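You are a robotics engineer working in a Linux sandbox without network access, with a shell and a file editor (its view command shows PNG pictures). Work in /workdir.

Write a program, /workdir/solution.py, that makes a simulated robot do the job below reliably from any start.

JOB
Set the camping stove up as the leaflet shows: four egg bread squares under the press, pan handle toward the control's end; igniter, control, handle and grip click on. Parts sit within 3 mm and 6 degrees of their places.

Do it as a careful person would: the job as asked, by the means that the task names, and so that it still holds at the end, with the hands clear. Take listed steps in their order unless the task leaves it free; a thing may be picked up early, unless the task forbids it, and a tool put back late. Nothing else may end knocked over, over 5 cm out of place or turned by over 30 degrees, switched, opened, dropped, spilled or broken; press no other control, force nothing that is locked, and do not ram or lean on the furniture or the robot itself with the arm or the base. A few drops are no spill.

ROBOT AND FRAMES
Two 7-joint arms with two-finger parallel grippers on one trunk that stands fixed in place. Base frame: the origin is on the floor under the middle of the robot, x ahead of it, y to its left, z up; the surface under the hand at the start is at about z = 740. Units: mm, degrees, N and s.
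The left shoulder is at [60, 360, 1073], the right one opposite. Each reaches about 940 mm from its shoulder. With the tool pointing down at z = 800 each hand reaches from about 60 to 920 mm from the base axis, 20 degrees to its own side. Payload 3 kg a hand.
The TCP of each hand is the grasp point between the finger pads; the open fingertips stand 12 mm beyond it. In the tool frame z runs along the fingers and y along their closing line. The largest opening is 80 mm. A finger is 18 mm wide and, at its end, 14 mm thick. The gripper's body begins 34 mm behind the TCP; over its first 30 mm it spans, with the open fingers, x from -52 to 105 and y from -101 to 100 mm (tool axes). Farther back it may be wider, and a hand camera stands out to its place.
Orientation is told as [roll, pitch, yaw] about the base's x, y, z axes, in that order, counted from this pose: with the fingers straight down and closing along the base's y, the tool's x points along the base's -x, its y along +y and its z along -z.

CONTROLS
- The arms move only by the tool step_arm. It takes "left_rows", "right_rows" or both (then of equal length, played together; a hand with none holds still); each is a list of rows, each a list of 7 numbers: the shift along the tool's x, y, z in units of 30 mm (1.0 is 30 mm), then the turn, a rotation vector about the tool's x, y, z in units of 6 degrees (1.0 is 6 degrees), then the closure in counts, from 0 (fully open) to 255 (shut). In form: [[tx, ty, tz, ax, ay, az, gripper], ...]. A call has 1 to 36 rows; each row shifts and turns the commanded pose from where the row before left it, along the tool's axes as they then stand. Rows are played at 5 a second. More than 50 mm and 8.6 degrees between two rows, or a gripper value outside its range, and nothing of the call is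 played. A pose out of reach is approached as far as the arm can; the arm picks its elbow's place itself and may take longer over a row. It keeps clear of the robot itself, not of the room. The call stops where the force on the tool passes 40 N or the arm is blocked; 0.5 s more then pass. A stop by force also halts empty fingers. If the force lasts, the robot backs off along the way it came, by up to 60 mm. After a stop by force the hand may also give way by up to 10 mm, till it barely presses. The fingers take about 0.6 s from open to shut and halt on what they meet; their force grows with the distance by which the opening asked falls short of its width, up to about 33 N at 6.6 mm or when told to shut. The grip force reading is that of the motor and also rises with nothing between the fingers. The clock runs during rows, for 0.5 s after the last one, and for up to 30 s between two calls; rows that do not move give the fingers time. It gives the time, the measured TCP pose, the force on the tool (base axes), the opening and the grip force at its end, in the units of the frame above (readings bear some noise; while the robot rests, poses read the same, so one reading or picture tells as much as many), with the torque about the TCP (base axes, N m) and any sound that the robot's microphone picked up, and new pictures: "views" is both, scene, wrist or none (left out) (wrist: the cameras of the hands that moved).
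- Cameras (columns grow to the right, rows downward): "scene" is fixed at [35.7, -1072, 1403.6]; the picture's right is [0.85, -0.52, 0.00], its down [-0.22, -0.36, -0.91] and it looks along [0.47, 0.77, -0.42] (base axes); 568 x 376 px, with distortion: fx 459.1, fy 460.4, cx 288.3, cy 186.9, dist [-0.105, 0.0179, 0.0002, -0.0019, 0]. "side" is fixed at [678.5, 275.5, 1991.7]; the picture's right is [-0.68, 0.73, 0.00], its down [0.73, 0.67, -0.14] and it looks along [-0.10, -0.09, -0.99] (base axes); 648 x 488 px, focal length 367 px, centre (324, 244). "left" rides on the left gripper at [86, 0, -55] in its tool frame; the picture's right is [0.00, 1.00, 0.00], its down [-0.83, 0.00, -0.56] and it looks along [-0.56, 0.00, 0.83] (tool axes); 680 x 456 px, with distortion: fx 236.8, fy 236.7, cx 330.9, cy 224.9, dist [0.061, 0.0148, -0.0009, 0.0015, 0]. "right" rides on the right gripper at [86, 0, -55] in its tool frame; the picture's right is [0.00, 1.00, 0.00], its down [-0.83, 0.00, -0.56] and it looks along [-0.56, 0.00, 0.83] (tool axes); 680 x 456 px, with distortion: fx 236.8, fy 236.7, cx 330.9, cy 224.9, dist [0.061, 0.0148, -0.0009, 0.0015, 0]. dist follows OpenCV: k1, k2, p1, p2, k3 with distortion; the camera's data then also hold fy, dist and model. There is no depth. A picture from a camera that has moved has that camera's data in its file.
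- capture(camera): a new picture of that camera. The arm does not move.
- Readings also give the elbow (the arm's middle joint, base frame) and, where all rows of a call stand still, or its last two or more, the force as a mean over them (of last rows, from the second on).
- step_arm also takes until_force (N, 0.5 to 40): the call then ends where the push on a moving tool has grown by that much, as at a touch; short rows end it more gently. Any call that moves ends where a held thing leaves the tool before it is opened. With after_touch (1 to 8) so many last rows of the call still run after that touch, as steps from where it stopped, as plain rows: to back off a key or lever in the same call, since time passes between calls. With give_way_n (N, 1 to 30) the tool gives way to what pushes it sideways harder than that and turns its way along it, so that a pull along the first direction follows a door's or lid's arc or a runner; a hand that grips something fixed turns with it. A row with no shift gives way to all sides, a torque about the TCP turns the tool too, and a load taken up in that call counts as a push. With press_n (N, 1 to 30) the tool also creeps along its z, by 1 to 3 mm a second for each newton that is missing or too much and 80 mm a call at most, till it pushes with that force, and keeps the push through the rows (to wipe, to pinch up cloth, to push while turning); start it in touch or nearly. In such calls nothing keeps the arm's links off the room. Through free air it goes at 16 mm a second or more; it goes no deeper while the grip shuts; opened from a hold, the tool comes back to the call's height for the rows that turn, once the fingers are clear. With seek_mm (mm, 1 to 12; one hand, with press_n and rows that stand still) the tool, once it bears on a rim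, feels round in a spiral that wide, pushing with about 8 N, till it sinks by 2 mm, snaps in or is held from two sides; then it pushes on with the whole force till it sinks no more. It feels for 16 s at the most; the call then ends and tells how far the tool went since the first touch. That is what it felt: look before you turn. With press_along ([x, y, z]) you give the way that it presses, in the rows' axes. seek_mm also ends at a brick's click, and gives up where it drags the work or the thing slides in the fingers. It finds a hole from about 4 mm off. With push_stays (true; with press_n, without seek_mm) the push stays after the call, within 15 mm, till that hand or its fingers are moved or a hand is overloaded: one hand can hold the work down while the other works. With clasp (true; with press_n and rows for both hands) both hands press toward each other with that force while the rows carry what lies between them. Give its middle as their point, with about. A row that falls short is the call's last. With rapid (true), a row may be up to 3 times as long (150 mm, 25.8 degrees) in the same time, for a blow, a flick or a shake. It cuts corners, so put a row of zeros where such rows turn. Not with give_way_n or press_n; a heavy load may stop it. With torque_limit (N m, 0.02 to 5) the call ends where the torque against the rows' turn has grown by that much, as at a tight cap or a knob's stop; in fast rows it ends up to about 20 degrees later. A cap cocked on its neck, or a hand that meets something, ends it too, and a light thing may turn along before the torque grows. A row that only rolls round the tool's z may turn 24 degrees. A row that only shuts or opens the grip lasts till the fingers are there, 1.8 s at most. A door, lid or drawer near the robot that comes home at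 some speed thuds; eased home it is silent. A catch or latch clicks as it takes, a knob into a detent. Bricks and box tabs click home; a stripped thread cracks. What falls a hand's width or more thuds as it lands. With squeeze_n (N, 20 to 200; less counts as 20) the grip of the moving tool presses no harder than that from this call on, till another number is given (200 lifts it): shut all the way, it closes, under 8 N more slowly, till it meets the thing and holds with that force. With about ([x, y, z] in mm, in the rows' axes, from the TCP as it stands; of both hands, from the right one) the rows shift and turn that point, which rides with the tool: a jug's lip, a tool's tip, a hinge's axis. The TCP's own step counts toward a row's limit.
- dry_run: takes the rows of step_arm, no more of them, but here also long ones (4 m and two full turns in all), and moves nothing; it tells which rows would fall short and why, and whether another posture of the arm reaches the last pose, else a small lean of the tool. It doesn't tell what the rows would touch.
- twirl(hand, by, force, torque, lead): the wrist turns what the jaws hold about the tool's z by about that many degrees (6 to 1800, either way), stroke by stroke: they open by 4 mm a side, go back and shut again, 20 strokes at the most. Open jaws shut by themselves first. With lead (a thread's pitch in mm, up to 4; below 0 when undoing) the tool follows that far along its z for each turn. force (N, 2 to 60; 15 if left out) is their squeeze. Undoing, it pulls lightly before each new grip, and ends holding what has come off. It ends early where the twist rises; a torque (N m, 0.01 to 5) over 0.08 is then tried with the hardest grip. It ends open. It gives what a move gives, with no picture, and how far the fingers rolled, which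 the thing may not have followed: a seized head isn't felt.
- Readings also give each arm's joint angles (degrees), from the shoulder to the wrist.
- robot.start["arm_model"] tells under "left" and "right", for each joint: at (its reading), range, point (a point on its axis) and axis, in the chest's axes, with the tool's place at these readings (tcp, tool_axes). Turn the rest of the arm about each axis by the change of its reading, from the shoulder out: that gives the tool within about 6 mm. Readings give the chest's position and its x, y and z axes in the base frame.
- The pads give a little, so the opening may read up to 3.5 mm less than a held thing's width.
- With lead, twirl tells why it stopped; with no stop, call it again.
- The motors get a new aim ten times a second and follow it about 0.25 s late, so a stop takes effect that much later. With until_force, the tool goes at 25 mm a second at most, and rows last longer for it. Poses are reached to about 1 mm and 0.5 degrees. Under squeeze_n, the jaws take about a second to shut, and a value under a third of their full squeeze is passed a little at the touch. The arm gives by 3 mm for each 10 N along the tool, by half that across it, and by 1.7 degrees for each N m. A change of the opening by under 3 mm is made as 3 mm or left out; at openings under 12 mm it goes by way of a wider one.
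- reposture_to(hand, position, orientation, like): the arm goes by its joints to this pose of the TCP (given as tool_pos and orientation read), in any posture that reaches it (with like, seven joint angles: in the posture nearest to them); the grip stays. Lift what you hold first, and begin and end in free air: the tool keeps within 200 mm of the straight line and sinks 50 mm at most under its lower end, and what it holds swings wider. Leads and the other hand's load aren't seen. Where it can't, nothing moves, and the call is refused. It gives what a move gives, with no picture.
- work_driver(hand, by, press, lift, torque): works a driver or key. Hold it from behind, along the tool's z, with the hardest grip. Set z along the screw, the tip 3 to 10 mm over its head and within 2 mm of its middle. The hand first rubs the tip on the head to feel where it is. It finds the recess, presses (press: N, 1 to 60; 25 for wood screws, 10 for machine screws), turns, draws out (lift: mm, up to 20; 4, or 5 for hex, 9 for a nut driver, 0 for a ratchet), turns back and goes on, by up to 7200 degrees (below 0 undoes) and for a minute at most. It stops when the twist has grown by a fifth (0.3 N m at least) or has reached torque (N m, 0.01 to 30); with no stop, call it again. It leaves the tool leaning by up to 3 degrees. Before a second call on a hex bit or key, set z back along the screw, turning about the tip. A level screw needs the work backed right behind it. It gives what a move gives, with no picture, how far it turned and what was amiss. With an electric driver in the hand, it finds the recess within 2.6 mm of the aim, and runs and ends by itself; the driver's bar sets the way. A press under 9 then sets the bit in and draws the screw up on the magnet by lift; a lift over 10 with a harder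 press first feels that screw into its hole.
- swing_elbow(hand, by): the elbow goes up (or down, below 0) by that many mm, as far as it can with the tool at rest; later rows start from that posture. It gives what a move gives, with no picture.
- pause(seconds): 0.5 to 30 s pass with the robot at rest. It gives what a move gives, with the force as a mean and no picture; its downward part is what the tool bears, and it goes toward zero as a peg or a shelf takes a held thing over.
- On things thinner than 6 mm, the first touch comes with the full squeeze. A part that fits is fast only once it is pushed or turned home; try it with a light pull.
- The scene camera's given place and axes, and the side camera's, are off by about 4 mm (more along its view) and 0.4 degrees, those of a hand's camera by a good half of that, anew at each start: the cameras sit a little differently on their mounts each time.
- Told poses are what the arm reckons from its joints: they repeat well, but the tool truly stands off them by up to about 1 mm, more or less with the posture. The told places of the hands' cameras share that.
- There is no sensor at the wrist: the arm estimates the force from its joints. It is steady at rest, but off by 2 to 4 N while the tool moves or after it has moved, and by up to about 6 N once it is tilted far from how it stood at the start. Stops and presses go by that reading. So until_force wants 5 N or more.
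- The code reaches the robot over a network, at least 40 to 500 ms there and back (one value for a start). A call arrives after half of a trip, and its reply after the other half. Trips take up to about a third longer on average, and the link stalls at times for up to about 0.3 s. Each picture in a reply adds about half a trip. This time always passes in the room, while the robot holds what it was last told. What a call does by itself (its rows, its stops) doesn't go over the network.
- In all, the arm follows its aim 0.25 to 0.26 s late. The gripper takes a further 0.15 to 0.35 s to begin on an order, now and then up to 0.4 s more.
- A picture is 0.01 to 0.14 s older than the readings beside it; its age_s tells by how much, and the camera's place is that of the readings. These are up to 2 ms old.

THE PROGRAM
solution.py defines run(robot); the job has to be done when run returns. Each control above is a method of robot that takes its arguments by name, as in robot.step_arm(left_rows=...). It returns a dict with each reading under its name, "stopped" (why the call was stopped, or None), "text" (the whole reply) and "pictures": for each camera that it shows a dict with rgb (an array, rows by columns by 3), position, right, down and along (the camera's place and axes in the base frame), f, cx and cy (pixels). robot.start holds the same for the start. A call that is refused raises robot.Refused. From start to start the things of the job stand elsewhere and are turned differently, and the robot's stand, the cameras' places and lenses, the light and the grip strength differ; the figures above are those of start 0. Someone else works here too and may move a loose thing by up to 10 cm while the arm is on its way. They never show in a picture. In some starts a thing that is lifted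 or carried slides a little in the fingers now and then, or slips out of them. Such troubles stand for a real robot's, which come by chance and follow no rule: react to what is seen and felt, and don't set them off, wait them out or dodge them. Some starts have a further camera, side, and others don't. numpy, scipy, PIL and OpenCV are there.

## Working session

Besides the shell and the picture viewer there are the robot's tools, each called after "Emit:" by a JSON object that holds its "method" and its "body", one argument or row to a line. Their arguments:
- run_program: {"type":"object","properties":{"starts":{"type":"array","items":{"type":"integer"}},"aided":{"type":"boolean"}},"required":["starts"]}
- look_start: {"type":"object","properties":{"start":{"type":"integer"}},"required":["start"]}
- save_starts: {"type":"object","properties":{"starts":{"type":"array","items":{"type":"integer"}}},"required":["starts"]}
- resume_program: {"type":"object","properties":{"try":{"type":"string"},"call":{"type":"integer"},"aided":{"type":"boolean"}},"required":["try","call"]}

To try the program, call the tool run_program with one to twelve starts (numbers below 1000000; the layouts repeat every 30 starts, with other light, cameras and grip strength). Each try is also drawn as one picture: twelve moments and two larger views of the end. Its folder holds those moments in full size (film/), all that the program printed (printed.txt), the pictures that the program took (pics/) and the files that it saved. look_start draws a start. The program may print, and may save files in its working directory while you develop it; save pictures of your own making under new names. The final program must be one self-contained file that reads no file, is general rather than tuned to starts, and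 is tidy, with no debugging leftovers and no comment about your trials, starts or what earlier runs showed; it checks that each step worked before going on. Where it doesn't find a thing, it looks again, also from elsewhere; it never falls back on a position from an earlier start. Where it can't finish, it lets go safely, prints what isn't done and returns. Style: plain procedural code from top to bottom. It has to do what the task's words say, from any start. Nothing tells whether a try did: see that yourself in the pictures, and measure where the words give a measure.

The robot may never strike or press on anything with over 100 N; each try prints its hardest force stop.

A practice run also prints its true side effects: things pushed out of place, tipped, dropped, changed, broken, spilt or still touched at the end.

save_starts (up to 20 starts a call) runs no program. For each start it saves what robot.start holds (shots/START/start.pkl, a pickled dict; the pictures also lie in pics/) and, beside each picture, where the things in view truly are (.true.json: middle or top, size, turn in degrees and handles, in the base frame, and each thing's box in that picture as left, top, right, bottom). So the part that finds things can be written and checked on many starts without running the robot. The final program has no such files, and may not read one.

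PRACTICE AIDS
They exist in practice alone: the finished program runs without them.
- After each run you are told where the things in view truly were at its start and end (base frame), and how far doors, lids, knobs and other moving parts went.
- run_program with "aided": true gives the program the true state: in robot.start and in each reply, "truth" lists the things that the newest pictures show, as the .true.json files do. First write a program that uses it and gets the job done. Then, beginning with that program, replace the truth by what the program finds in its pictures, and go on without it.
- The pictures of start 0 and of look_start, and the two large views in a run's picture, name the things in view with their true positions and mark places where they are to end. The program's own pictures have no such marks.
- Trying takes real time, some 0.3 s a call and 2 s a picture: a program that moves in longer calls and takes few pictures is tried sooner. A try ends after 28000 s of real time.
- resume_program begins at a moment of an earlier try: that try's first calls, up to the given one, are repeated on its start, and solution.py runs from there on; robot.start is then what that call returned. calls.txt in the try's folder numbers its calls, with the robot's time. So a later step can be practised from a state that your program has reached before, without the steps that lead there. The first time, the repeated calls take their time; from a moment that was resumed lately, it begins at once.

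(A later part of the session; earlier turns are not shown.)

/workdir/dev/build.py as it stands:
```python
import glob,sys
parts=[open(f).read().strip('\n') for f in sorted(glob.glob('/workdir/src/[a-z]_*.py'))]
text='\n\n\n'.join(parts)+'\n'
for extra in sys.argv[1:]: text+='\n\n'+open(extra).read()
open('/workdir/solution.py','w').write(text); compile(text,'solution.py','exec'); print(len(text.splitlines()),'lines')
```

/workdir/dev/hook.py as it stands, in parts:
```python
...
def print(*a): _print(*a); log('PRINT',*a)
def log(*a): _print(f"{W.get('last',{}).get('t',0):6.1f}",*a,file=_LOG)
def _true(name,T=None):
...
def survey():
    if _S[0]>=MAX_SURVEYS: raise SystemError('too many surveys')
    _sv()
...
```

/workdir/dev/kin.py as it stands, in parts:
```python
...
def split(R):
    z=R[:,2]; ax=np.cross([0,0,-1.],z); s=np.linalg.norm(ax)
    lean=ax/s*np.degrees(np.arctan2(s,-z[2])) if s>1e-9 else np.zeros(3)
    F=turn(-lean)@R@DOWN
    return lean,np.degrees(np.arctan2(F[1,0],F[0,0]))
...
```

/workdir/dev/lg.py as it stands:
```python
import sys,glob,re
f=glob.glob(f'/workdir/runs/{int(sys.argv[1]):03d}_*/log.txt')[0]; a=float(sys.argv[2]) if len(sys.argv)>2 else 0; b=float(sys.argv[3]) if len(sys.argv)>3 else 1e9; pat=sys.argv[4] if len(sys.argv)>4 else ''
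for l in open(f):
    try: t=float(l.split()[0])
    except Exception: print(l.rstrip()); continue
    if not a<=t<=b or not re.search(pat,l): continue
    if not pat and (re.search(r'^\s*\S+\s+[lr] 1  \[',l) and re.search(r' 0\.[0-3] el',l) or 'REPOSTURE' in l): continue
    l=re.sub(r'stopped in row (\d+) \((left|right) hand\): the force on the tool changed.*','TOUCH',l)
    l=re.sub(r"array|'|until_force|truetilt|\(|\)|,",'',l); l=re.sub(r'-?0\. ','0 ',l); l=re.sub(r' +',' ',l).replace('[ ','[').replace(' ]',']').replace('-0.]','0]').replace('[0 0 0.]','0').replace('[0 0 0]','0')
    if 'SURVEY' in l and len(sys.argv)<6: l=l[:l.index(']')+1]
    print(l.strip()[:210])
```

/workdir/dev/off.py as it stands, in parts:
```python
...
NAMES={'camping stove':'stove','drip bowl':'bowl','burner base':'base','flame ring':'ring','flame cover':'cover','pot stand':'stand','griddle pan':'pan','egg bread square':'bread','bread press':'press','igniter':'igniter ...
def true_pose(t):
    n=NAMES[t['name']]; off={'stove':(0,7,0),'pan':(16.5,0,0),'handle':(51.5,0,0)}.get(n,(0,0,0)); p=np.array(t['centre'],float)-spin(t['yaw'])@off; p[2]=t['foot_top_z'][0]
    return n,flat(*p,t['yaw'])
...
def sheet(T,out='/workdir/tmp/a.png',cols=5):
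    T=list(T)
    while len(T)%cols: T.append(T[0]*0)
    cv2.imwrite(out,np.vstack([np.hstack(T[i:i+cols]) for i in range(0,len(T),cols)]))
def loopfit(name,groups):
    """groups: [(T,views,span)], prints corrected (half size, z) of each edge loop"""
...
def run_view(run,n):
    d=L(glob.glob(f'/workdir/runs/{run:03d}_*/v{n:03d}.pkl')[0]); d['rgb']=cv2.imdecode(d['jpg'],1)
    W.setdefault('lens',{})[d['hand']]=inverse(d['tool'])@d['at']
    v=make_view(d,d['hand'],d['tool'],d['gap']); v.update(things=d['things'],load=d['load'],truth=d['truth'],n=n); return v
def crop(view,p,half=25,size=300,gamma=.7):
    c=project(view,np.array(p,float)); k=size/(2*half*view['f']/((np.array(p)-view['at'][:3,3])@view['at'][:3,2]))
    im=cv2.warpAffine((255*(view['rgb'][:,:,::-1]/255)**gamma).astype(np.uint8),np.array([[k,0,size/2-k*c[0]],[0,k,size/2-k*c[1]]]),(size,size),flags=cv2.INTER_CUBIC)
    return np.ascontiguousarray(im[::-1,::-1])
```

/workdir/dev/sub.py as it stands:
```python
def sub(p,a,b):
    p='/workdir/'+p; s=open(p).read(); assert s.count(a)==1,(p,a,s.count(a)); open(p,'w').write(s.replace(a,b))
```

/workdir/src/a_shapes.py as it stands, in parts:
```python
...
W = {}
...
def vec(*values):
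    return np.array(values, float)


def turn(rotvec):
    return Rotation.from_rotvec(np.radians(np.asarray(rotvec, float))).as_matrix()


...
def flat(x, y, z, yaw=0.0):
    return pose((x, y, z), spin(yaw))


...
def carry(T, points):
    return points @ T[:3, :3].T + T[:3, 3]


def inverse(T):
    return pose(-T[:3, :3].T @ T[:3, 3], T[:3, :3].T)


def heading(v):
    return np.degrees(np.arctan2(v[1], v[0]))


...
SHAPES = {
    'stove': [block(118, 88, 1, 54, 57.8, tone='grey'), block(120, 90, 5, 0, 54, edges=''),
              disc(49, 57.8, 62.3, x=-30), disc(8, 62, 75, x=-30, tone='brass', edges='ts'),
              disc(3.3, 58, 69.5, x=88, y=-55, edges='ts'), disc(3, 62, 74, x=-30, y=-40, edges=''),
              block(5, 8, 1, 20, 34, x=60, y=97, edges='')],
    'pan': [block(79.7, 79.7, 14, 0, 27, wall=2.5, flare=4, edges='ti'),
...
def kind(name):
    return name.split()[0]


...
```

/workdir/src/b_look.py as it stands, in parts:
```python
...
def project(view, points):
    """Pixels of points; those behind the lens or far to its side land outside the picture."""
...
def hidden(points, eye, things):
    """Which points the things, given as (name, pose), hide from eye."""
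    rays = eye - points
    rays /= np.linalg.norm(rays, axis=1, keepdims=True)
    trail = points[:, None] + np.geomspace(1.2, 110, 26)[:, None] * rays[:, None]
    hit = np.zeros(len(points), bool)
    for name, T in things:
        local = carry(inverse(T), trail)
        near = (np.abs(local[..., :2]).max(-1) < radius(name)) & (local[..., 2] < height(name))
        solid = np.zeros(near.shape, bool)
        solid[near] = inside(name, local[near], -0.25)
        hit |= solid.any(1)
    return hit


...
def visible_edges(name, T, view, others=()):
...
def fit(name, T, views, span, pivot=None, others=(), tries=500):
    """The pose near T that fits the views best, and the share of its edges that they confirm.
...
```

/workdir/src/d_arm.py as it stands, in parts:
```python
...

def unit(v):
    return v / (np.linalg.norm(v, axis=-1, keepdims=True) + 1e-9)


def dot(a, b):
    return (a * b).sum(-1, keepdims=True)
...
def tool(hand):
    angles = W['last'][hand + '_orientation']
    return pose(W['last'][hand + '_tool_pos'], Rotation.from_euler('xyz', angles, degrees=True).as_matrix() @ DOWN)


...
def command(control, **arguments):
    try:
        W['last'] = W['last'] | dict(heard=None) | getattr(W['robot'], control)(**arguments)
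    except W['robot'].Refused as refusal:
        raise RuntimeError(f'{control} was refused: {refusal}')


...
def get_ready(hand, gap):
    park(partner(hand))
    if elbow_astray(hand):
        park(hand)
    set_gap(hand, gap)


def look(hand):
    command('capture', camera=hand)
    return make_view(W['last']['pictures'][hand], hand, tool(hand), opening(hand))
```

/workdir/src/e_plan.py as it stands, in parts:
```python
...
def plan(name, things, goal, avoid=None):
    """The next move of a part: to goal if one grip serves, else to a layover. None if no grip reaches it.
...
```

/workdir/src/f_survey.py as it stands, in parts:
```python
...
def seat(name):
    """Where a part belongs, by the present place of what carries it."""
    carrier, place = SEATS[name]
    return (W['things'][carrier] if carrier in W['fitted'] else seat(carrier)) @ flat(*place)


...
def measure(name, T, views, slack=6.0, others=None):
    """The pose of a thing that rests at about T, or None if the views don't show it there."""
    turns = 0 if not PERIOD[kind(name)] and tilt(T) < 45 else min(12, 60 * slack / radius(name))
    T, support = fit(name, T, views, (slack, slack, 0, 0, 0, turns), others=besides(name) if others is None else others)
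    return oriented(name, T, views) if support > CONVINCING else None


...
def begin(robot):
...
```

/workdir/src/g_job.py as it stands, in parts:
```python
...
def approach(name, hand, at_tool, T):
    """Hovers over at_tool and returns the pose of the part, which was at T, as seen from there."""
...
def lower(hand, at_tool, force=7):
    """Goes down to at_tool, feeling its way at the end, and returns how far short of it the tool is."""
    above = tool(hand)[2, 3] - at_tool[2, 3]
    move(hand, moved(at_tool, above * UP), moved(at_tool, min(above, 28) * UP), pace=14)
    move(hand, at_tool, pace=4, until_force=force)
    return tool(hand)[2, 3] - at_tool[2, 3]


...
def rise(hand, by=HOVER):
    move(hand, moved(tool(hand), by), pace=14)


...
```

```bash
cd /workdir && python3 dev/lg.py 21 400 800
```

```text
401.6 r 8 {: 6} [629.2 147.0 843.1] F [-0.9 0.3 3.0] gap 54.9 35.2 el10 TOUCH
404.4 fit stove v [42] s=0.74 d [-0.1 -0.1 0] 0 | err [-0.6 0.3] z 0.0 yaw -0.1 0
404.4 fit cover v [42] s=0.51 d [-1.8 1.1 0] 0 | err [-1.8 0.1] z 0.5 yaw 0.0 0
404.4 PLAN stand left final c0.3 take [775.3 530.5 785. 0 0 -129.4] put [667.8 110.9 846. 0 0 -42.1]
423.1 fit stand v [43] s=0.58 d [0.5 -0.1 0] [0 0 0.1] | err [1. -0.1] z 0.0 yaw 0.7 0
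427.2 l 9 {: 7} [776.8 530.4 785.0] F [0.2 0.2 -0.3] gap 22.0 0.0 el20
428.2 l 1 [776.6 530.5 784.9] F [0.8 0.6 -0.2] gap 4.9 35.3 el20
435.3 fit stand v [44] s=0.49 d [1.3 -0.1 1.2] [0.2 1.5 -2.8] | err [1.4 0.1] z 2.0 yaw -2.9 0
435.3 fit stand v [44] s=0.51 d [-2. 2. 1.] [-2. -1.9 -0.5] | err [-1.8 2.2] z 1.8 yaw -0.6 0
435.3 fit stove v [44] s=0.63 d [0.3 0.3 0] [0 0 0.1] | err [-0.3 0.6] z 0.0 yaw -0.0 0
439.7 l 9 {: 5} [667.7 113.3 845.8] F [0.7 0.4 -2.4] gap 4.9 35.4 el47 TOUCH
442.3 fit stove v [45] s=0.70 d [0.1 -0.2 0] [0 0 -0.1] | err [-0.2 0.4] z 0.0 yaw -0.1 0
442.3 fit stand v [45] s=0.64 d [-1.5 -0.6 0] [0 0 2.7] | err [0.7 -0.4] z 0.0 yaw -0.4 0
442.3 PLAN pan left final c0.8 take [580.7 440.8 760 -8.7 5.6 -3.7] put [706.7 150.7 868. 4.5 9.2 -87.1]
456.2 fit pan v [46] s=0.67 d [-0.1 0.9 0] [0 0 -0.3] | err [-0.3 0.3] z 0.0 yaw 0.0 0
460.3 l 9 {: 7} [580.8 441.9 760.1] F [-0.7 0.1 1.3] gap 19.9 0.0 el11
461.3 l 1 [581.3 441.7 760.9] F [-0.3 -0.8 3.4] gap 3.1 35.1 el11
467.1 fit pan v [47] s=0.68 d [0.9 -0.2 0.6] [1.1 0.6 0.6] | err [-0.2 0.6] z 1.2 yaw 0.4 0
467.1 fit pan v [47] s=0.60 d [1.4 -4.6 0.8] [1.9 0.6 0] | err [0.1 -3.9] z 1.4 yaw -0.1 0
467.1 fit stove v [47] s=0.43 d [0 0.2 0] [0 0 -0.3] | err [-0.2 0.5] z 0.0 yaw -0.4 0
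471.4 l 9 {: 5} [706.1 149.8 869.2] F [0.5 -0.3 -2.6] gap 3.1 34.9 el22 TOUCH
474.2 fit stove v [48] s=0.47 d [0.1 -0.3 0] 0 | err [0 0.3] z 0.0 yaw -0.4 0
474.2 fit pan v [48] s=0.75 d [0.8 -0.6 0] [0 0 -0.2] | err [0.9 0.1] z 0.0 yaw 0.4 0
474.2 PLAN handle right final c3.5 take [466.6 -130.9 755.4 5. 8.7 150.2] put [633.4 46.1 886.7 10 0.4 92.4]
489.5 fit handle v [49] s=0.62 d [0.7 -0.3 0] [0 0 0.1] | err [-0.4 -0.4] z 0.0 yaw 0.3 0
493.6 r 9 {: 7} [467.2 -131.5 754.7] F [0.9 -0.9 1.5] gap 38.8 0.0 el7
494.9 r 1 [467.2 -131.6 754.8] F [0.9 -0.9 1.6] gap 22.8 35.2 el7
500.1 fit handle v [50] s=0.54 d [-0.1 2.5 0.4] [1.2 0.6 0.4] | err [-0.4 2.] z 0.8 yaw -0.2 1
500.1 fit handle v [50] s=0.59 d [-0.6 10.5 -2.2] [-0.8 2.4 0.2] | err [-1.1 10] z -1.8 yaw -0.3 1
500.1 fit pan v [50] s=0.55 d [0.1 -0.6 0] [0 0 -0.8] | err [0.8 -0.5] z 0.0 yaw -0.5 0
501.7 l 1 [400.0 370.6 1151.1] F [0.2 -0.5 0.6] gap 0.0 26.6 el6
512.2 l 9 {: 6} [644.3 184.9 868.3] F [-0.3 -1.4 1.4] gap 0.0 27.5 el6 TOUCH
512.2 PRINT handle: the other hand did not reach the floor of the pan
529.5 r 9 {: 5} [466.5 -131.2 754.8] F [-1.8 0.2 0.9] gap 22.8 34.5 el6 TOUCH
569.4 SURVEY missing []
569.4 PLAN handle right final c3.5 take [464.6 -130.8 755.4 4.9 8.7 150.9] put [631.7 45.9 886.7 10 0.3 91.5]
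585.1 fit handle v [58] s=0.63 d [1.7 -0.1 0] 0 | err [-0.1 0.3] z 0.0 yaw -0.1 0
589.2 r 9 {: 7} [465.8 -131.2 755.5] F [-0.1 -0.2 1.0] gap 39.2 0.1 el44
590.4 r 1 [465.7 -131.4 755.4] F [0.8 1.7 -0.2] gap 22.8 35.2 el46
595.7 fit handle v [59] s=0.53 d [-0.1 2.5 0.4] [1.4 -0.5 0.9] | err [0.5 2.6] z 0.9 yaw 0.6 0
595.7 fit handle v [59] s=0.56 d [-0.3 11.4 -2.6] [-0.8 1.9 0.5] | err [-0.1 11.5] z -2.1 yaw 0.1 0
595.7 fit pan v [59] s=0.56 d [-0.2 -0.8 0] [0 0 0.6] | err [0.3 -0.9] z 0.0 yaw 0.1 0
597.9 l 1 [399.9 369.6 1150.3] F [-0.1 -1.1 0.2] gap 0.0 26.5 el0
606.4 l 8 {: 6} [609.8 185.2 867.8] F [-0.8 -0.5 0.9] gap 0.0 27.1 el14 TOUCH
608.2 l 6 {press_n: 20 push_stays: True} [610.2 185.0 867.2] F [-7.9 1.6 19.9] gap 0.0 27.1 el13
608.2 fit handle v [60] s=0.61 d [0.1 0 0] [0.2 -0.3 -0.1] | err [0.3 1.9] z 1.3 yaw 0.5 0
608.2 fit handle v [60] s=0.60 d [0.1 1.2 -0.5] [-0.3 0.1 -0.1] | err [0.3 3.1] z 0.8 yaw 0.4 0
608.2 fit pan v [60] s=0.49 d [-0.7 -1.1 0] [0 0 0.6] | err [-1.2 -1.] z 0.0 yaw 0.7 0
611.8 r 8 {: 6} [632.9 42.2 896.6] F [0.5 0.0 2.7] gap 22.8 34.9 el28 TOUCH
617.3 r 3 {press_n: 12 seek_mm: 5} [632.3 45.1 885.6] F [-2.9 -0.3 3.5] gap 22.8 35.4 el29 stopped in row 3 right hand: it sank and bears again or is held from two sides; the commanded pose is now t
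619.1 r 6 {press_n: 10} [632.3 45.5 885.5] F [-2.3 -0.9 8.5] gap 22.8 35.2 el29
620.9 r 6 {press_n: 15} [632.4 45.5 885.4] F [-4.0 -2.2 13.5] gap 22.8 34.3 el29
622.8 r 6 {press_n: 20} [631.8 45.3 884.4] F [-7.2 -2.6 19.3] gap 22.8 34.8 el29 snap
633.5 fit pan v [61] s=0.54 d [0.1 0.6 0] [0 0 0.5] | err [-1. -0.4] z 0.0 yaw 1.2 0
633.5 fit handle v [61] s=0.45 d [-1.4 -2. 0] [0 0 -0.6] | err [0.6 -2.2] z 2.3 yaw 0.6 0
633.5 PLAN bread 1 right final c10.1 take [784. -21.2 758.5 -1.1 -4.9 166.9] put [577.3 179.8 870.1 0.3 -5. 183.2]
633.5 PLAN bread 2 left final c1.4 take [734.4 292. 758.5 -10 -0.5 93.1] put [589.1 180.5 870.1 -0.6 10 3.2]
633.5 PLAN bread 3 left final c12.0 take [811.7 167.6 758.5 2.2 4.5 -26.3] put [599.8 181.1 870.1 -0.3 5. 3.2]
633.5 PLAN bread 4 left final c6.3 take [790.8 92.2 758.5 0.9 -4.9 -169.7] put [599.8 181.1 870.1 -0.3 5. 3.2]
633.5 PLAN bread 1 left final c1.4 take [734.4 292. 758.5 -10 -0.5 93.1] put [589.1 180.5 870.1 -0.6 10 3.2]
648.3 fit bread 1 v [62] s=0.72 d [0.5 0.7 0] [0 0 0.4] | err [0 0.3] z 0.0 yaw 0.6 0
652.2 l 8 {: 7} [735.5 292.3 758.7] F [-0.5 -0.9 0.5] gap 63.0 0.0 el12
653.5 l 1 [735.8 292.8 759.1] F [-0.8 -0.9 0.9] gap 45.1 1.7 el13 stopped in row 1 left hand: the held thing left the tool; the commanded pose is now the measured one
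653.5 PRINT bread 1: the part slipped out of the fingers
685.1 SURVEY missing []
685.1 PLAN bread 1 right final c8.0 take [783.8 -21. 758.5 -1.1 -4.9 167.1] put [577.3 180 870.1 0.3 -5. 183.1]
685.1 PLAN bread 2 left final c1.4 take [735.4 291.9 758.5 -10 -0.6 93.3] put [589. 180.6 870.1 -0.5 10 3.1]
685.1 PLAN bread 3 left final c12.0 take [811.8 167.3 758.5 2.2 4.5 -26.7] put [599.8 181.2 870.1 -0.3 5. 3.1]
685.1 PLAN bread 4 left final c6.3 take [791.1 92.3 758.5 0.9 -4.9 -170.1] put [599.8 181.2 870.1 -0.3 5. 3.1]
685.1 PLAN bread 1 left final c1.4 take [735.4 291.9 758.5 -10 -0.6 93.3] put [589. 180.6 870.1 -0.5 10 3.1]
701.5 fit bread 1 v [70] s=0.71 d [0.4 0.5 0] [0 0 0.3] | err [-0.2 -0.1] z 0.0 yaw 0.6 0
705.4 l 8 {: 7} [735.4 292.9 758.5] F [-0.3 -0.1 0.8] gap 63.0 0.0 el18
706.8 l 1 [735.4 292.9 759.0] F [0.0 -0.3 1.7] gap 46.5 2.1 el18
708.1 l 5 [734.8 292.8 799.5] F [-0.5 0.3 -0.5] gap 46.2 1.4 el16 stopped in row 4 left hand: the held thing left the tool; the commanded pose is now the measured one
708.1 PRINT bread 1: the part slipped out of the fingers
709.7 PRINT gave up dev limit
709.7 END real 627 cpu 58
```

```bash
cd /workdir && cat >> dev/off.py <<'E'
def whole(view,things,scale=.62):
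    im=(255*(view['rgb'][:,:,::-1]/255)**.7).astype(np.uint8)
    for n,T in things:
        for q in project(view,visible_edges(n,T,view,[o for o in things if o[0]!=n])[0]): cv2.circle(im,tuple(int(a) for a in q*16),16,(0,0,255),-1,cv2.LINE_AA,4)
    return cv2.resize(np.ascontiguousarray(im[::-1,::-1]),None,fx=scale,fy=scale,interpolation=cv2.INTER_AREA)
def truths(v):
    tr=v['truth']; tr=tr['things'] if isinstance(tr,dict) else tr
    return [true_pose(t) for t in tr if t['name'] in NAMES]
E
cat > tmp/v1.py <<'E'
exec(open('/workdir/dev/off.py').read())
run=int(sys.argv[1]); S=[]
for a in sys.argv[2:]:
    n,*names=a.split(','); v=run_view(run,int(n)); th=dict(v['things'])
    if v['load']: th[v['load']['name']]=v['tool']@v['load']['held']
    S.append(whole(v,[(k,T) for k,T in th.items() if kind(k) in names]))
sheet(S,cols=3)
E
python3 tmp/v1.py 21 44,stand 47,pan,stove 48,pan,stove 50,handle 60,handle,pan 61,pan,handle; python3 - <<'E'
exec(open('/workdir/dev/off.py').read())
v=run_view(21,61); print(v['truth'][0] if isinstance(v['truth'],list) else v['truth'])
E
```

```text
{'name': 'camping stove', 'centre': [637.0, 117.0, 778.0], 'size': [240.0, 194.0, 76.0], 'yaw': -87.0, 'tilt': 0, 'foot_top_z': [740.0, 816.0]}
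```

View /workdir/tmp/a.png

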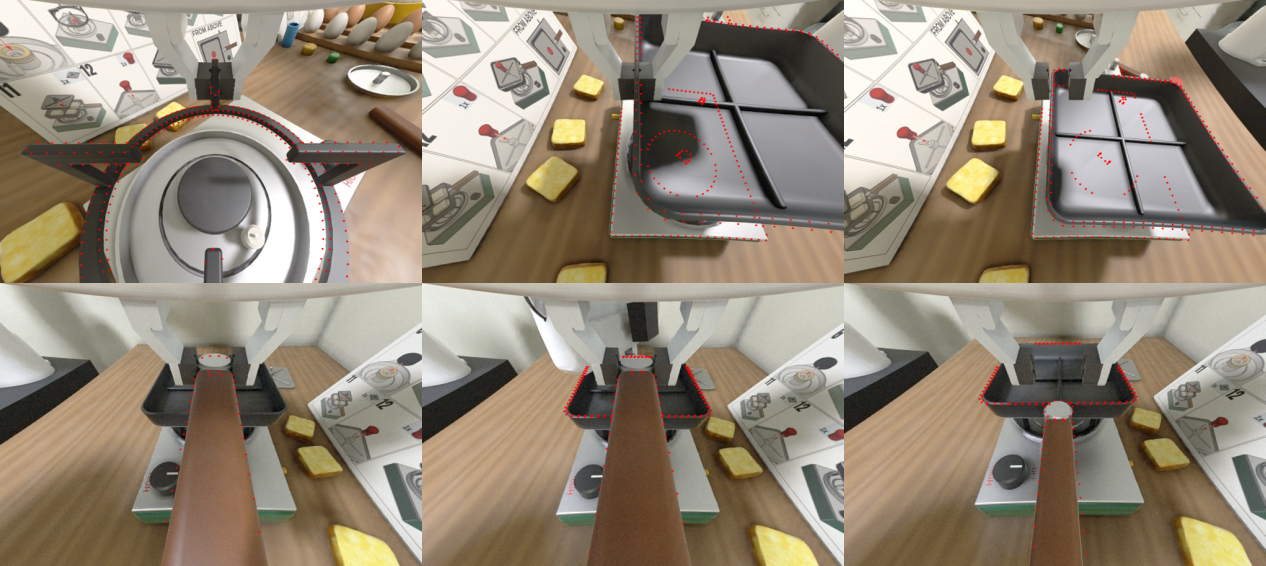

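```bash
cd /workdir
cat > tmp/br.py <<'E'
def run(robot):
    begin(robot); survey()
    def st(hand,rows,gap,**o):
        W['closure'][hand]=int(round(255*(1-gap/80)))
        command('step_arm',**{hand+'_rows':[[*r,W['closure'][hand]] for r in rows]},**o); r=W['last']
        log('   asked',gap,'gap',r[hand+'_finger_gap'],'force',r[hand+'_grasp_force'],r[hand+'_tool_pos'],r[hand+'_force'],r['stopped'],r['heard'])
    for k,gap in enumerate((45.3,44.3,43,41.5)):
        name=f'bread {k+1}'; step=plan(name,W['things'],seat(name)); hand=step['hand']
        if step['gap']>50: continue
        get_ready(hand,63); src=approach(name,hand,step['source']@step['take'],step['source']); lower(hand,src@step['take'])
        log('BREAD',name,src[:2,3]); Z=[0.]*6
        st(hand,[Z],52); st(hand,[Z],gap); st(hand,[Z]*3,gap)
        for j in range(2): st(hand,[[0,0,-.3,0,0,0]]*3,gap)
        look(hand); log(_true(name,tool(hand)@inverse(step['take'])))
        st(hand,[[0,0,.3,0,0,0]]*6,gap); st(hand,[Z],60); rise(hand); measure(name,src,[look(hand)])
E
python3 dev/build.py dev/hook.py tmp/br.py
```

```text
1678 lines
```

Emit:
{"method": "run_program", "body": {
  "starts": [6],
  "aided": true
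}}

```text
start 6: the program ran to its end; ended at 138 s after 82 calls; force stops 0; side effects: none; picture: runs/022_start6/film.png
truly, at the start (base frame, mm): camping stove middle [637.0, 117.0, 778.0], turned -88.0 degrees; drip bowl middle [590.0, 592.0, 747.0], turned 42.0 degrees; burner base middle [461.0, 94.0, 751.0], turned 50.0 degrees; flame ring middle [611.0, -63.0, 745.0], turned 151.0 degrees; flame cover middle [729.0, -209.0, 747.0], turned 178.0 degrees; pot stand middle [809.0, 572.0, 763.0], turned 5.0 degrees; griddle pan middle [592.0, 362.0, 756.0], turned -4.0 degrees; egg bread square middle [735.0, 292.0, 749.0], turned -87.0 degrees; egg bread square middle [802.0, 173.0, 749.0], turned 153.0 degrees; egg bread square middle [803.0, 95.0, 749.0], turned -79.0 degrees; egg bread square middle [795.0, -23.0, 749.0], turned -102.0 degrees; bread press middle [789.0, 406.0, 757.0], turned -94.0 degrees; igniter middle [817.0, -220.0, 747.0], turned 65.0 degrees; gas control middle [544.0, -141.0, 750.0], turned -59.0 degrees; griddle handle middle [754.0, -96.0, 748.0], turned -6.0 degrees; press grip middle [392.0, -113.0, 753.0], turned 59.0 degrees
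truly, at the end (base frame, mm): camping stove middle [637.0, 117.0, 778.0], turned -88.0 degrees; drip bowl middle [590.0, 592.0, 747.0], turned 42.0 degrees; burner base middle [461.0, 94.0, 751.0], turned 50.0 degrees; flame ring middle [611.0, -63.0, 745.0], turned 151.0 degrees; flame cover middle [729.0, -209.0, 747.0], turned 178.0 degrees; pot stand middle [809.0, 572.0, 763.0], turned 5.0 degrees; griddle pan middle [592.0, 362.0, 756.0], turned -4.0 degrees; egg bread square middle [735.0, 292.0, 749.0], turned -87.0 degrees; egg bread square middle [802.0, 173.0, 749.0], turned 153.0 degrees; egg bread square middle [803.0, 94.0, 749.0], turned -80.0 degrees; egg bread square middle [796.0, -23.0, 749.0], turned -102.0 degrees; bread press middle [789.0, 406.0, 757.0], turned -94.0 degrees; igniter middle [817.0, -220.0, 747.0], turned 65.0 degrees; gas control middle [544.0, -141.0, 750.0], turned -59.0 degrees; griddle handle middle [754.0, -96.0, 748.0], turned -6.0 degrees; press grip middle [392.0, -113.0, 753.0], turned 59.0 degrees
```

```bash
cd /workdir && python3 dev/lg.py 22 30 200 'asked|BREAD|^ *[0-9.]+ \|'; cat runs/022_start6/printed.txt
```

```text
54.4 BREAD bread 1 [734.9 291.9]
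55.6 asked 52 gap 52.1 force 0.0 [734.8 292.2 758.6] [-0.3 -1.4 0.7] None None
56.6 asked 45.3 gap 45.5 force 1.5 [734.8 292.2 758.6] [-0.2 -1.6 0.9] None None
57.9 asked 45.3 gap 45.5 force 1.8 [734.8 292.2 758.6] [-0.4 -1.6 1.0] None None
59.1 asked 45.3 gap 45.5 force 1.6 [734.1 297.3 785.7] [-1.1 -0.9 -1.3] None None
60.3 asked 45.3 gap 45.5 force 1.7 [735.0 302.0 811.9] [-0.5 -0.9 0.0] None None
60.3 | err [0.9 0.5] z 0.4 yaw 0.4 0
62.3 asked 45.3 gap 45.5 force 1.4 [735.1 292.2 759.1] [-0.6 -0.4 0.4] None None
63.5 asked 60 gap 60.5 force 0.0 [735.0 292.3 759.0] [-0.6 -0.4 0.3] None None
75.5 BREAD bread 2 [802.2 172.9]
76.7 asked 52 gap 52.5 force 0.1 [803.9 172.8 758.2] [0.5 -1.6 0.7] None None
77.9 asked 44.3 gap 45.1 force 3.1 [804.0 172.8 758.6] [0.6 -1.6 1.3] None None
79.2 asked 44.3 gap 45.1 force 1.5 [804.0 172.8 758.5] [0.5 -1.6 1.5] None None
80.4 asked 44.3 gap 44.8 force 1.4 [805.5 171.2 785.1] [-1.6 -0.4 0.1] None None
81.6 asked 44.3 gap 44.8 force 2.0 [807.6 170.6 812.4] [-0.2 0.4 0.6] None None
81.6 | err [1.4 -0.3] z -0.1 yaw -0.1 0
83.6 asked 44.3 gap 45.5 force 3.6 [803.4 172.1 758.0] [0.1 -0.8 0.8] None None
84.6 asked 60 gap 59.5 force 0.1 [803.4 172.2 757.8] [0.2 -0.8 0.9] None None
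93.8 BREAD bread 3 [802.7 94.7]
94.8 asked 52 gap 52.5 force 0.0 [791.9 92.4 757.5] [0.4 -0.1 1.3] None None
96.4 asked 43 gap 42.7 force 2.7 [792.0 92.4 757.8] [0.4 0.0 1.6] stopped in row 1 left hand: the held thing left the tool; the commanded pose is now the measured one None
97.7 asked 43 gap 42.7 force 3.3 [792.0 92.4 757.8] [0.3 0.0 1.7] None None
98.9 asked 43 gap 42.7 force 3.1 [792.0 92.8 784.4] [-0.7 -1.0 -0.1] None None
100.1 asked 43 gap 42.7 force 3.0 [791.8 92.7 811.0] [0.3 -1.4 0.7] None None
100.1 | err [-0.3 -0.4] z -1.5 yaw -0.1 0
102.1 asked 43 gap 42.7 force 3.1 [791.7 92.7 757.8] [0.0 -0.2 0.4] None None
103.1 asked 60 gap 59.8 force 0.1 [791.7 92.7 757.6] [0.0 -0.2 0.5] None None
126.4 BREAD bread 4 [795.4 -22.7]
127.7 asked 52 gap 52.1 force 0.0 [794.9 -22.3 757.8] [-0.4 0.2 1.0] None None
128.9 asked 41.5 gap 42.0 force 3.7 [795.0 -22.3 758.3] [-0.3 0.3 1.9] None None
130.1 asked 41.5 gap 42.0 force 3.2 [795.0 -22.3 758.3] [-0.2 0.3 2.2] None None
131.3 asked 41.5 gap 42.0 force 3.9 [789.7 -21.7 783.8] [0.2 -0.1 -1.7] None None
132.5 asked 41.5 gap 42.0 force 3.8 [785.2 -20.7 810.7] [-1.0 0.1 -0.5] None None
132.5 | err [-0.2 0.2] z 0.2 yaw -0.1 0
134.5 asked 41.5 gap 42.0 force 3.8 [794.8 -22.5 757.9] [-1.9 1.3 2.8] None None
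135.8 asked 60 gap 59.8 force 0.1 [794.8 -22.6 757.8] [-2.0 1.0 2.3] None None
```

```bash
cd /workdir && python3 - <<'E'
exec(open('dev/sub.py').read())
sub('src/b_look.py','''    rays = eye - points
    rays /= np.linalg.norm(rays, axis=1, keepdims=True)
    trail = points[:, None] + np.geomspace(1.2, 110, 26)[:, None] * rays[:, None]
    hit = np.zeros(len(points), bool)
    for name, T in things:
        local = carry(inverse(T), trail)
''','''    hit = np.zeros(len(points), bool)
    for name, T in things:
        starts, rays = carry(inverse(T), points), unit((eye - points) @ T[:3, :3])
        layers = np.unique([(s['z0'] + 0.4, s['z1'] - 0.4) for s in SHAPES[kind(name)]])
        lengths = np.c_[np.tile(np.geomspace(1.2, 110, 26), (len(points), 1)),
                        np.clip((layers - starts[:, 2:]) / (rays[:, 2:] + 1e-9), 1.2, 200)]
        local = starts[:, None] + lengths[..., None] * rays[:, None]
''')
sub('src/d_arm.py','''def unit(v):
    return v / (np.linalg.norm(v, axis=-1, keepdims=True) + 1e-9)


''','')
sub('src/a_shapes.py','''def turn(rotvec):''','''def unit(v):
    return v / (np.linalg.norm(v, axis=-1, keepdims=True) + 1e-9)


def turn(rotvec):''')
E
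cat > tmp/m1.py <<'E'
exec(open('/workdir/dev/off.py').read())
def rel(views,th):
    o=lambda n:[(k,T) for k,T in th.items() if k!=n]
    S,s1=fit('stove',th['stove'],views,(3,3,0,0,0,1.5),others=o('stove')); P,s2=fit('pan',th['pan'],views,(3,3,0,0,0,2),others=o('pan'))
    M=inverse(S@flat(-30,0,108))@P
    return f"rel {M[:2,3]} {heading(M[:3,0]):.2f} | stove {S[:2,3]} {heading(S[:3,0]):.2f} s{s1:.2f} pan {P[:2,3]} {heading(P[:3,0]):.2f} s{s2:.2f}"
for grp in ([48,49,51,52,53,54,55,56,57,58],[61,62,63,64,65,66,67,68,69,70]):
    V=[run_view(21,n) for n in grp]; th=V[2]['things']
    for v in V: print(v['n'],v['hand'][0],v['tool'][:3,3].round(),rel([v],th))
    print('all',rel(V[2:9],th))
V=[run_view(21,n) for n in (53,54,55)]; th=V[0]['things']
loopfit('pan',[(th['pan'],[run_view(21,n)],(2,2,0,0,0,1)) for n in (48,51,52,53,54,55)]+[(run_view(21,46)['things']['pan'],[run_view(21,46)],(2,2,0,0,0,1))])
loopfit('stand',[(run_view(21,n)['things']['stand'],[run_view(21,n)],(2,2,0,0,0,3)) for n in (43,45,46,21,22)])
loopfit('stove',[(run_view(21,n)['things']['stove'],[run_view(21,n)],(2,2,0,0,0,1)) for n in (3,4,13,14,16,19,23,24)])
E
python3 tmp/m1.py
```

```text
48 l [706. 149. 919.] rel [0.41 0.63] -0.24 | stove [629.93 116.97] -87.41 s0.70 pan [629.23 146.56] -87.65 s0.74
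49 r [ 465. -130.  805.] rel [0.98 0.67] -1.05 | stove [629.98 116.97] -87.40 s0.00 pan [629.33 145.99] -88.46 s0.00
51 l [ 560.  329. 1010.] rel [0.58 0.58] -1.42 | stove [629.87 117.66] -87.26 s0.63 pan [629.04 147.08] -88.68 s0.67
52 l [ 740.  330. 1000.] rel [-0.06  0.16] -0.01 | stove [629.64 117.15] -87.38 s0.74 pan [628.42 147.18] -87.38 s0.64
53 l [720.  90. 999.] rel [1.86 0.12] 0.14 | stove [629.37 117.52] -87.74 s0.76 pan [628.39 145.65] -87.60 s0.70
54 l [ 539.   91. 1010.] rel [1.21 0.65] -0.92 | stove [629.66 116.99] -87.39 s0.72 pan [629.   145.78] -88.31 s0.72
55 r [ 560. -279. 1010.] rel [1.24 2.23] -1.17 | stove [628.47 117.15] -87.28 s0.68 pan [629.33 145.99] -88.46 s0.00
56 r [ 740. -280. 1000.] rel [0.94 2.39] -0.93 | stove [628.2  116.85] -87.53 s0.80 pan [629.33 145.99] -88.46 s0.00
57 r [ 619. -400. 1010.] rel [0.98 0.67] -1.05 | stove [629.98 116.97] -87.40 s0.00 pan [629.33 145.99] -88.46 s0.00
58 r [ 465. -130.  805.] rel [0.98 0.67] -1.05 | stove [629.98 116.97] -87.40 s0.00 pan [629.33 145.99] -88.46 s0.00
all rel [1.46 0.21] -0.17 | stove [629.45 117.21] -87.53 s0.68 pan [628.43 145.73] -87.70 s0.68
61 r [633.  46. 923.] rel [2.9  1.93] -0.81 | stove [629.87 116.74] -87.62 s0.74 pan [630.67 143.9 ] -88.43 s0.52
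62 l [735. 291. 809.] rel [ 1.72 -0.51] 0.60 | stove [629.87 116.86] -87.41 s0.86 pan [628.09 145.08] -86.81 s0.00
63 l [ 560.  330. 1010.] rel [1.15 1.74] -2.17 | stove [629.41 117.49] -87.42 s0.63 pan [629.85 146.38] -89.59 s0.66
64 l [ 740.  330. 1000.] rel [0.3  0.78] -0.69 | stove [629.83 117.65] -87.44 s0.76 pan [629.28 147.36] -88.13 s0.67
65 l [720.  89. 999.] rel [2.1  0.58] -0.47 | stove [629.5  117.14] -87.84 s0.67 pan [629.04 145.04] -88.31 s0.72
66 l [ 540.   91. 1010.] rel [1.79 0.94] -1.17 | stove [629.44 117.26] -87.43 s0.70 pan [629.11 145.49] -88.59 s0.72
67 r [ 560. -279. 1010.] rel [2.14 0.85] 0.48 | stove [628.56 117.21] -87.29 s0.68 pan [628.09 145.08] -86.81 s0.00
68 r [ 740. -280. 1000.] rel [2.44 0.3 ] 0.76 | stove [628.96 117.54] -87.57 s0.79 pan [628.09 145.08] -86.81 s0.00
69 r [ 620. -400. 1011.] rel [ 2.24 -0.25] 0.59 | stove [629.6  117.36] -87.40 s0.00 pan [628.09 145.08] -86.81 s0.00
70 l [736. 292. 809.] rel [ 1.39 -0.66] 0.58 | stove [630.05 116.53] -87.38 s0.87 pan [628.09 145.08] -86.81 s0.00
all rel [2.18 1.1 ] -0.92 | stove [629.26 117.43] -87.54 s0.68 pan [629.17 145.27] -88.46 s0.69
   pan solid 0 t: b=79.52 z=26.38 (d -0.18 -0.62) n=117
   pan solid 0 i: b=78.23 z=26.91 (d +1.03 -0.09) n=102
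   pan solid 2 t: b=10.69 z=20.68 (d -0.31 -2.32) n=21
   stand solid 0 t: b=74.97 z=3.43 (d +1.57 -2.57) n=87
   stand solid 0 b: b=73.66 z=-0.41 (d +0.26 -0.41) n=34
   stand solid 0 i: b=66.89 z=5.39 (d +0.49 -0.61) n=73
   stand solid 0 u: b=66.86 z=-0.59 (d +0.46 -0.59) n=61
   stand solid 1 t: b=2.30 z=45.79 (d -0.05 -1.21) n=15
   stand solid 1 b: b=2.41 z=35.55 (d +0.06 -0.45) n=7
   stand solid 2 t: b=2.05 z=46.89 (d -0.30 -0.11) n=19
   stand solid 2 b: b=2.60 z=37.49 (d +0.25 +1.49) n=12Traceback (most recent call last):
  File "/workdir/tmp/m1.py", line 14, in <module>
    loopfit('stove',[(run_view(21,n)['things']['stove'],[run_view(21,n)],(2,2,0,0,0,1)) for n in (3,4,13,14,16,19,23,24)])
                      ~~~~~~~~~~~~~~~~~~~~~~~~^^^^^^^^^
KeyError: 'stove'
```

```bash
cd /workdir && cat > tmp/m2.py <<'E'
exec(open('/workdir/dev/off.py').read())
S=[]
for n in (52,53,54,48,46,51):
    v=run_view(21,n); T=v['things']['pan']
    S.append(crop(v,carry(T,vec(8,0,15)),115,420,.55))
sheet(S,cols=3)
E
python3 tmp/m2.py
```

```text
(no output)
```

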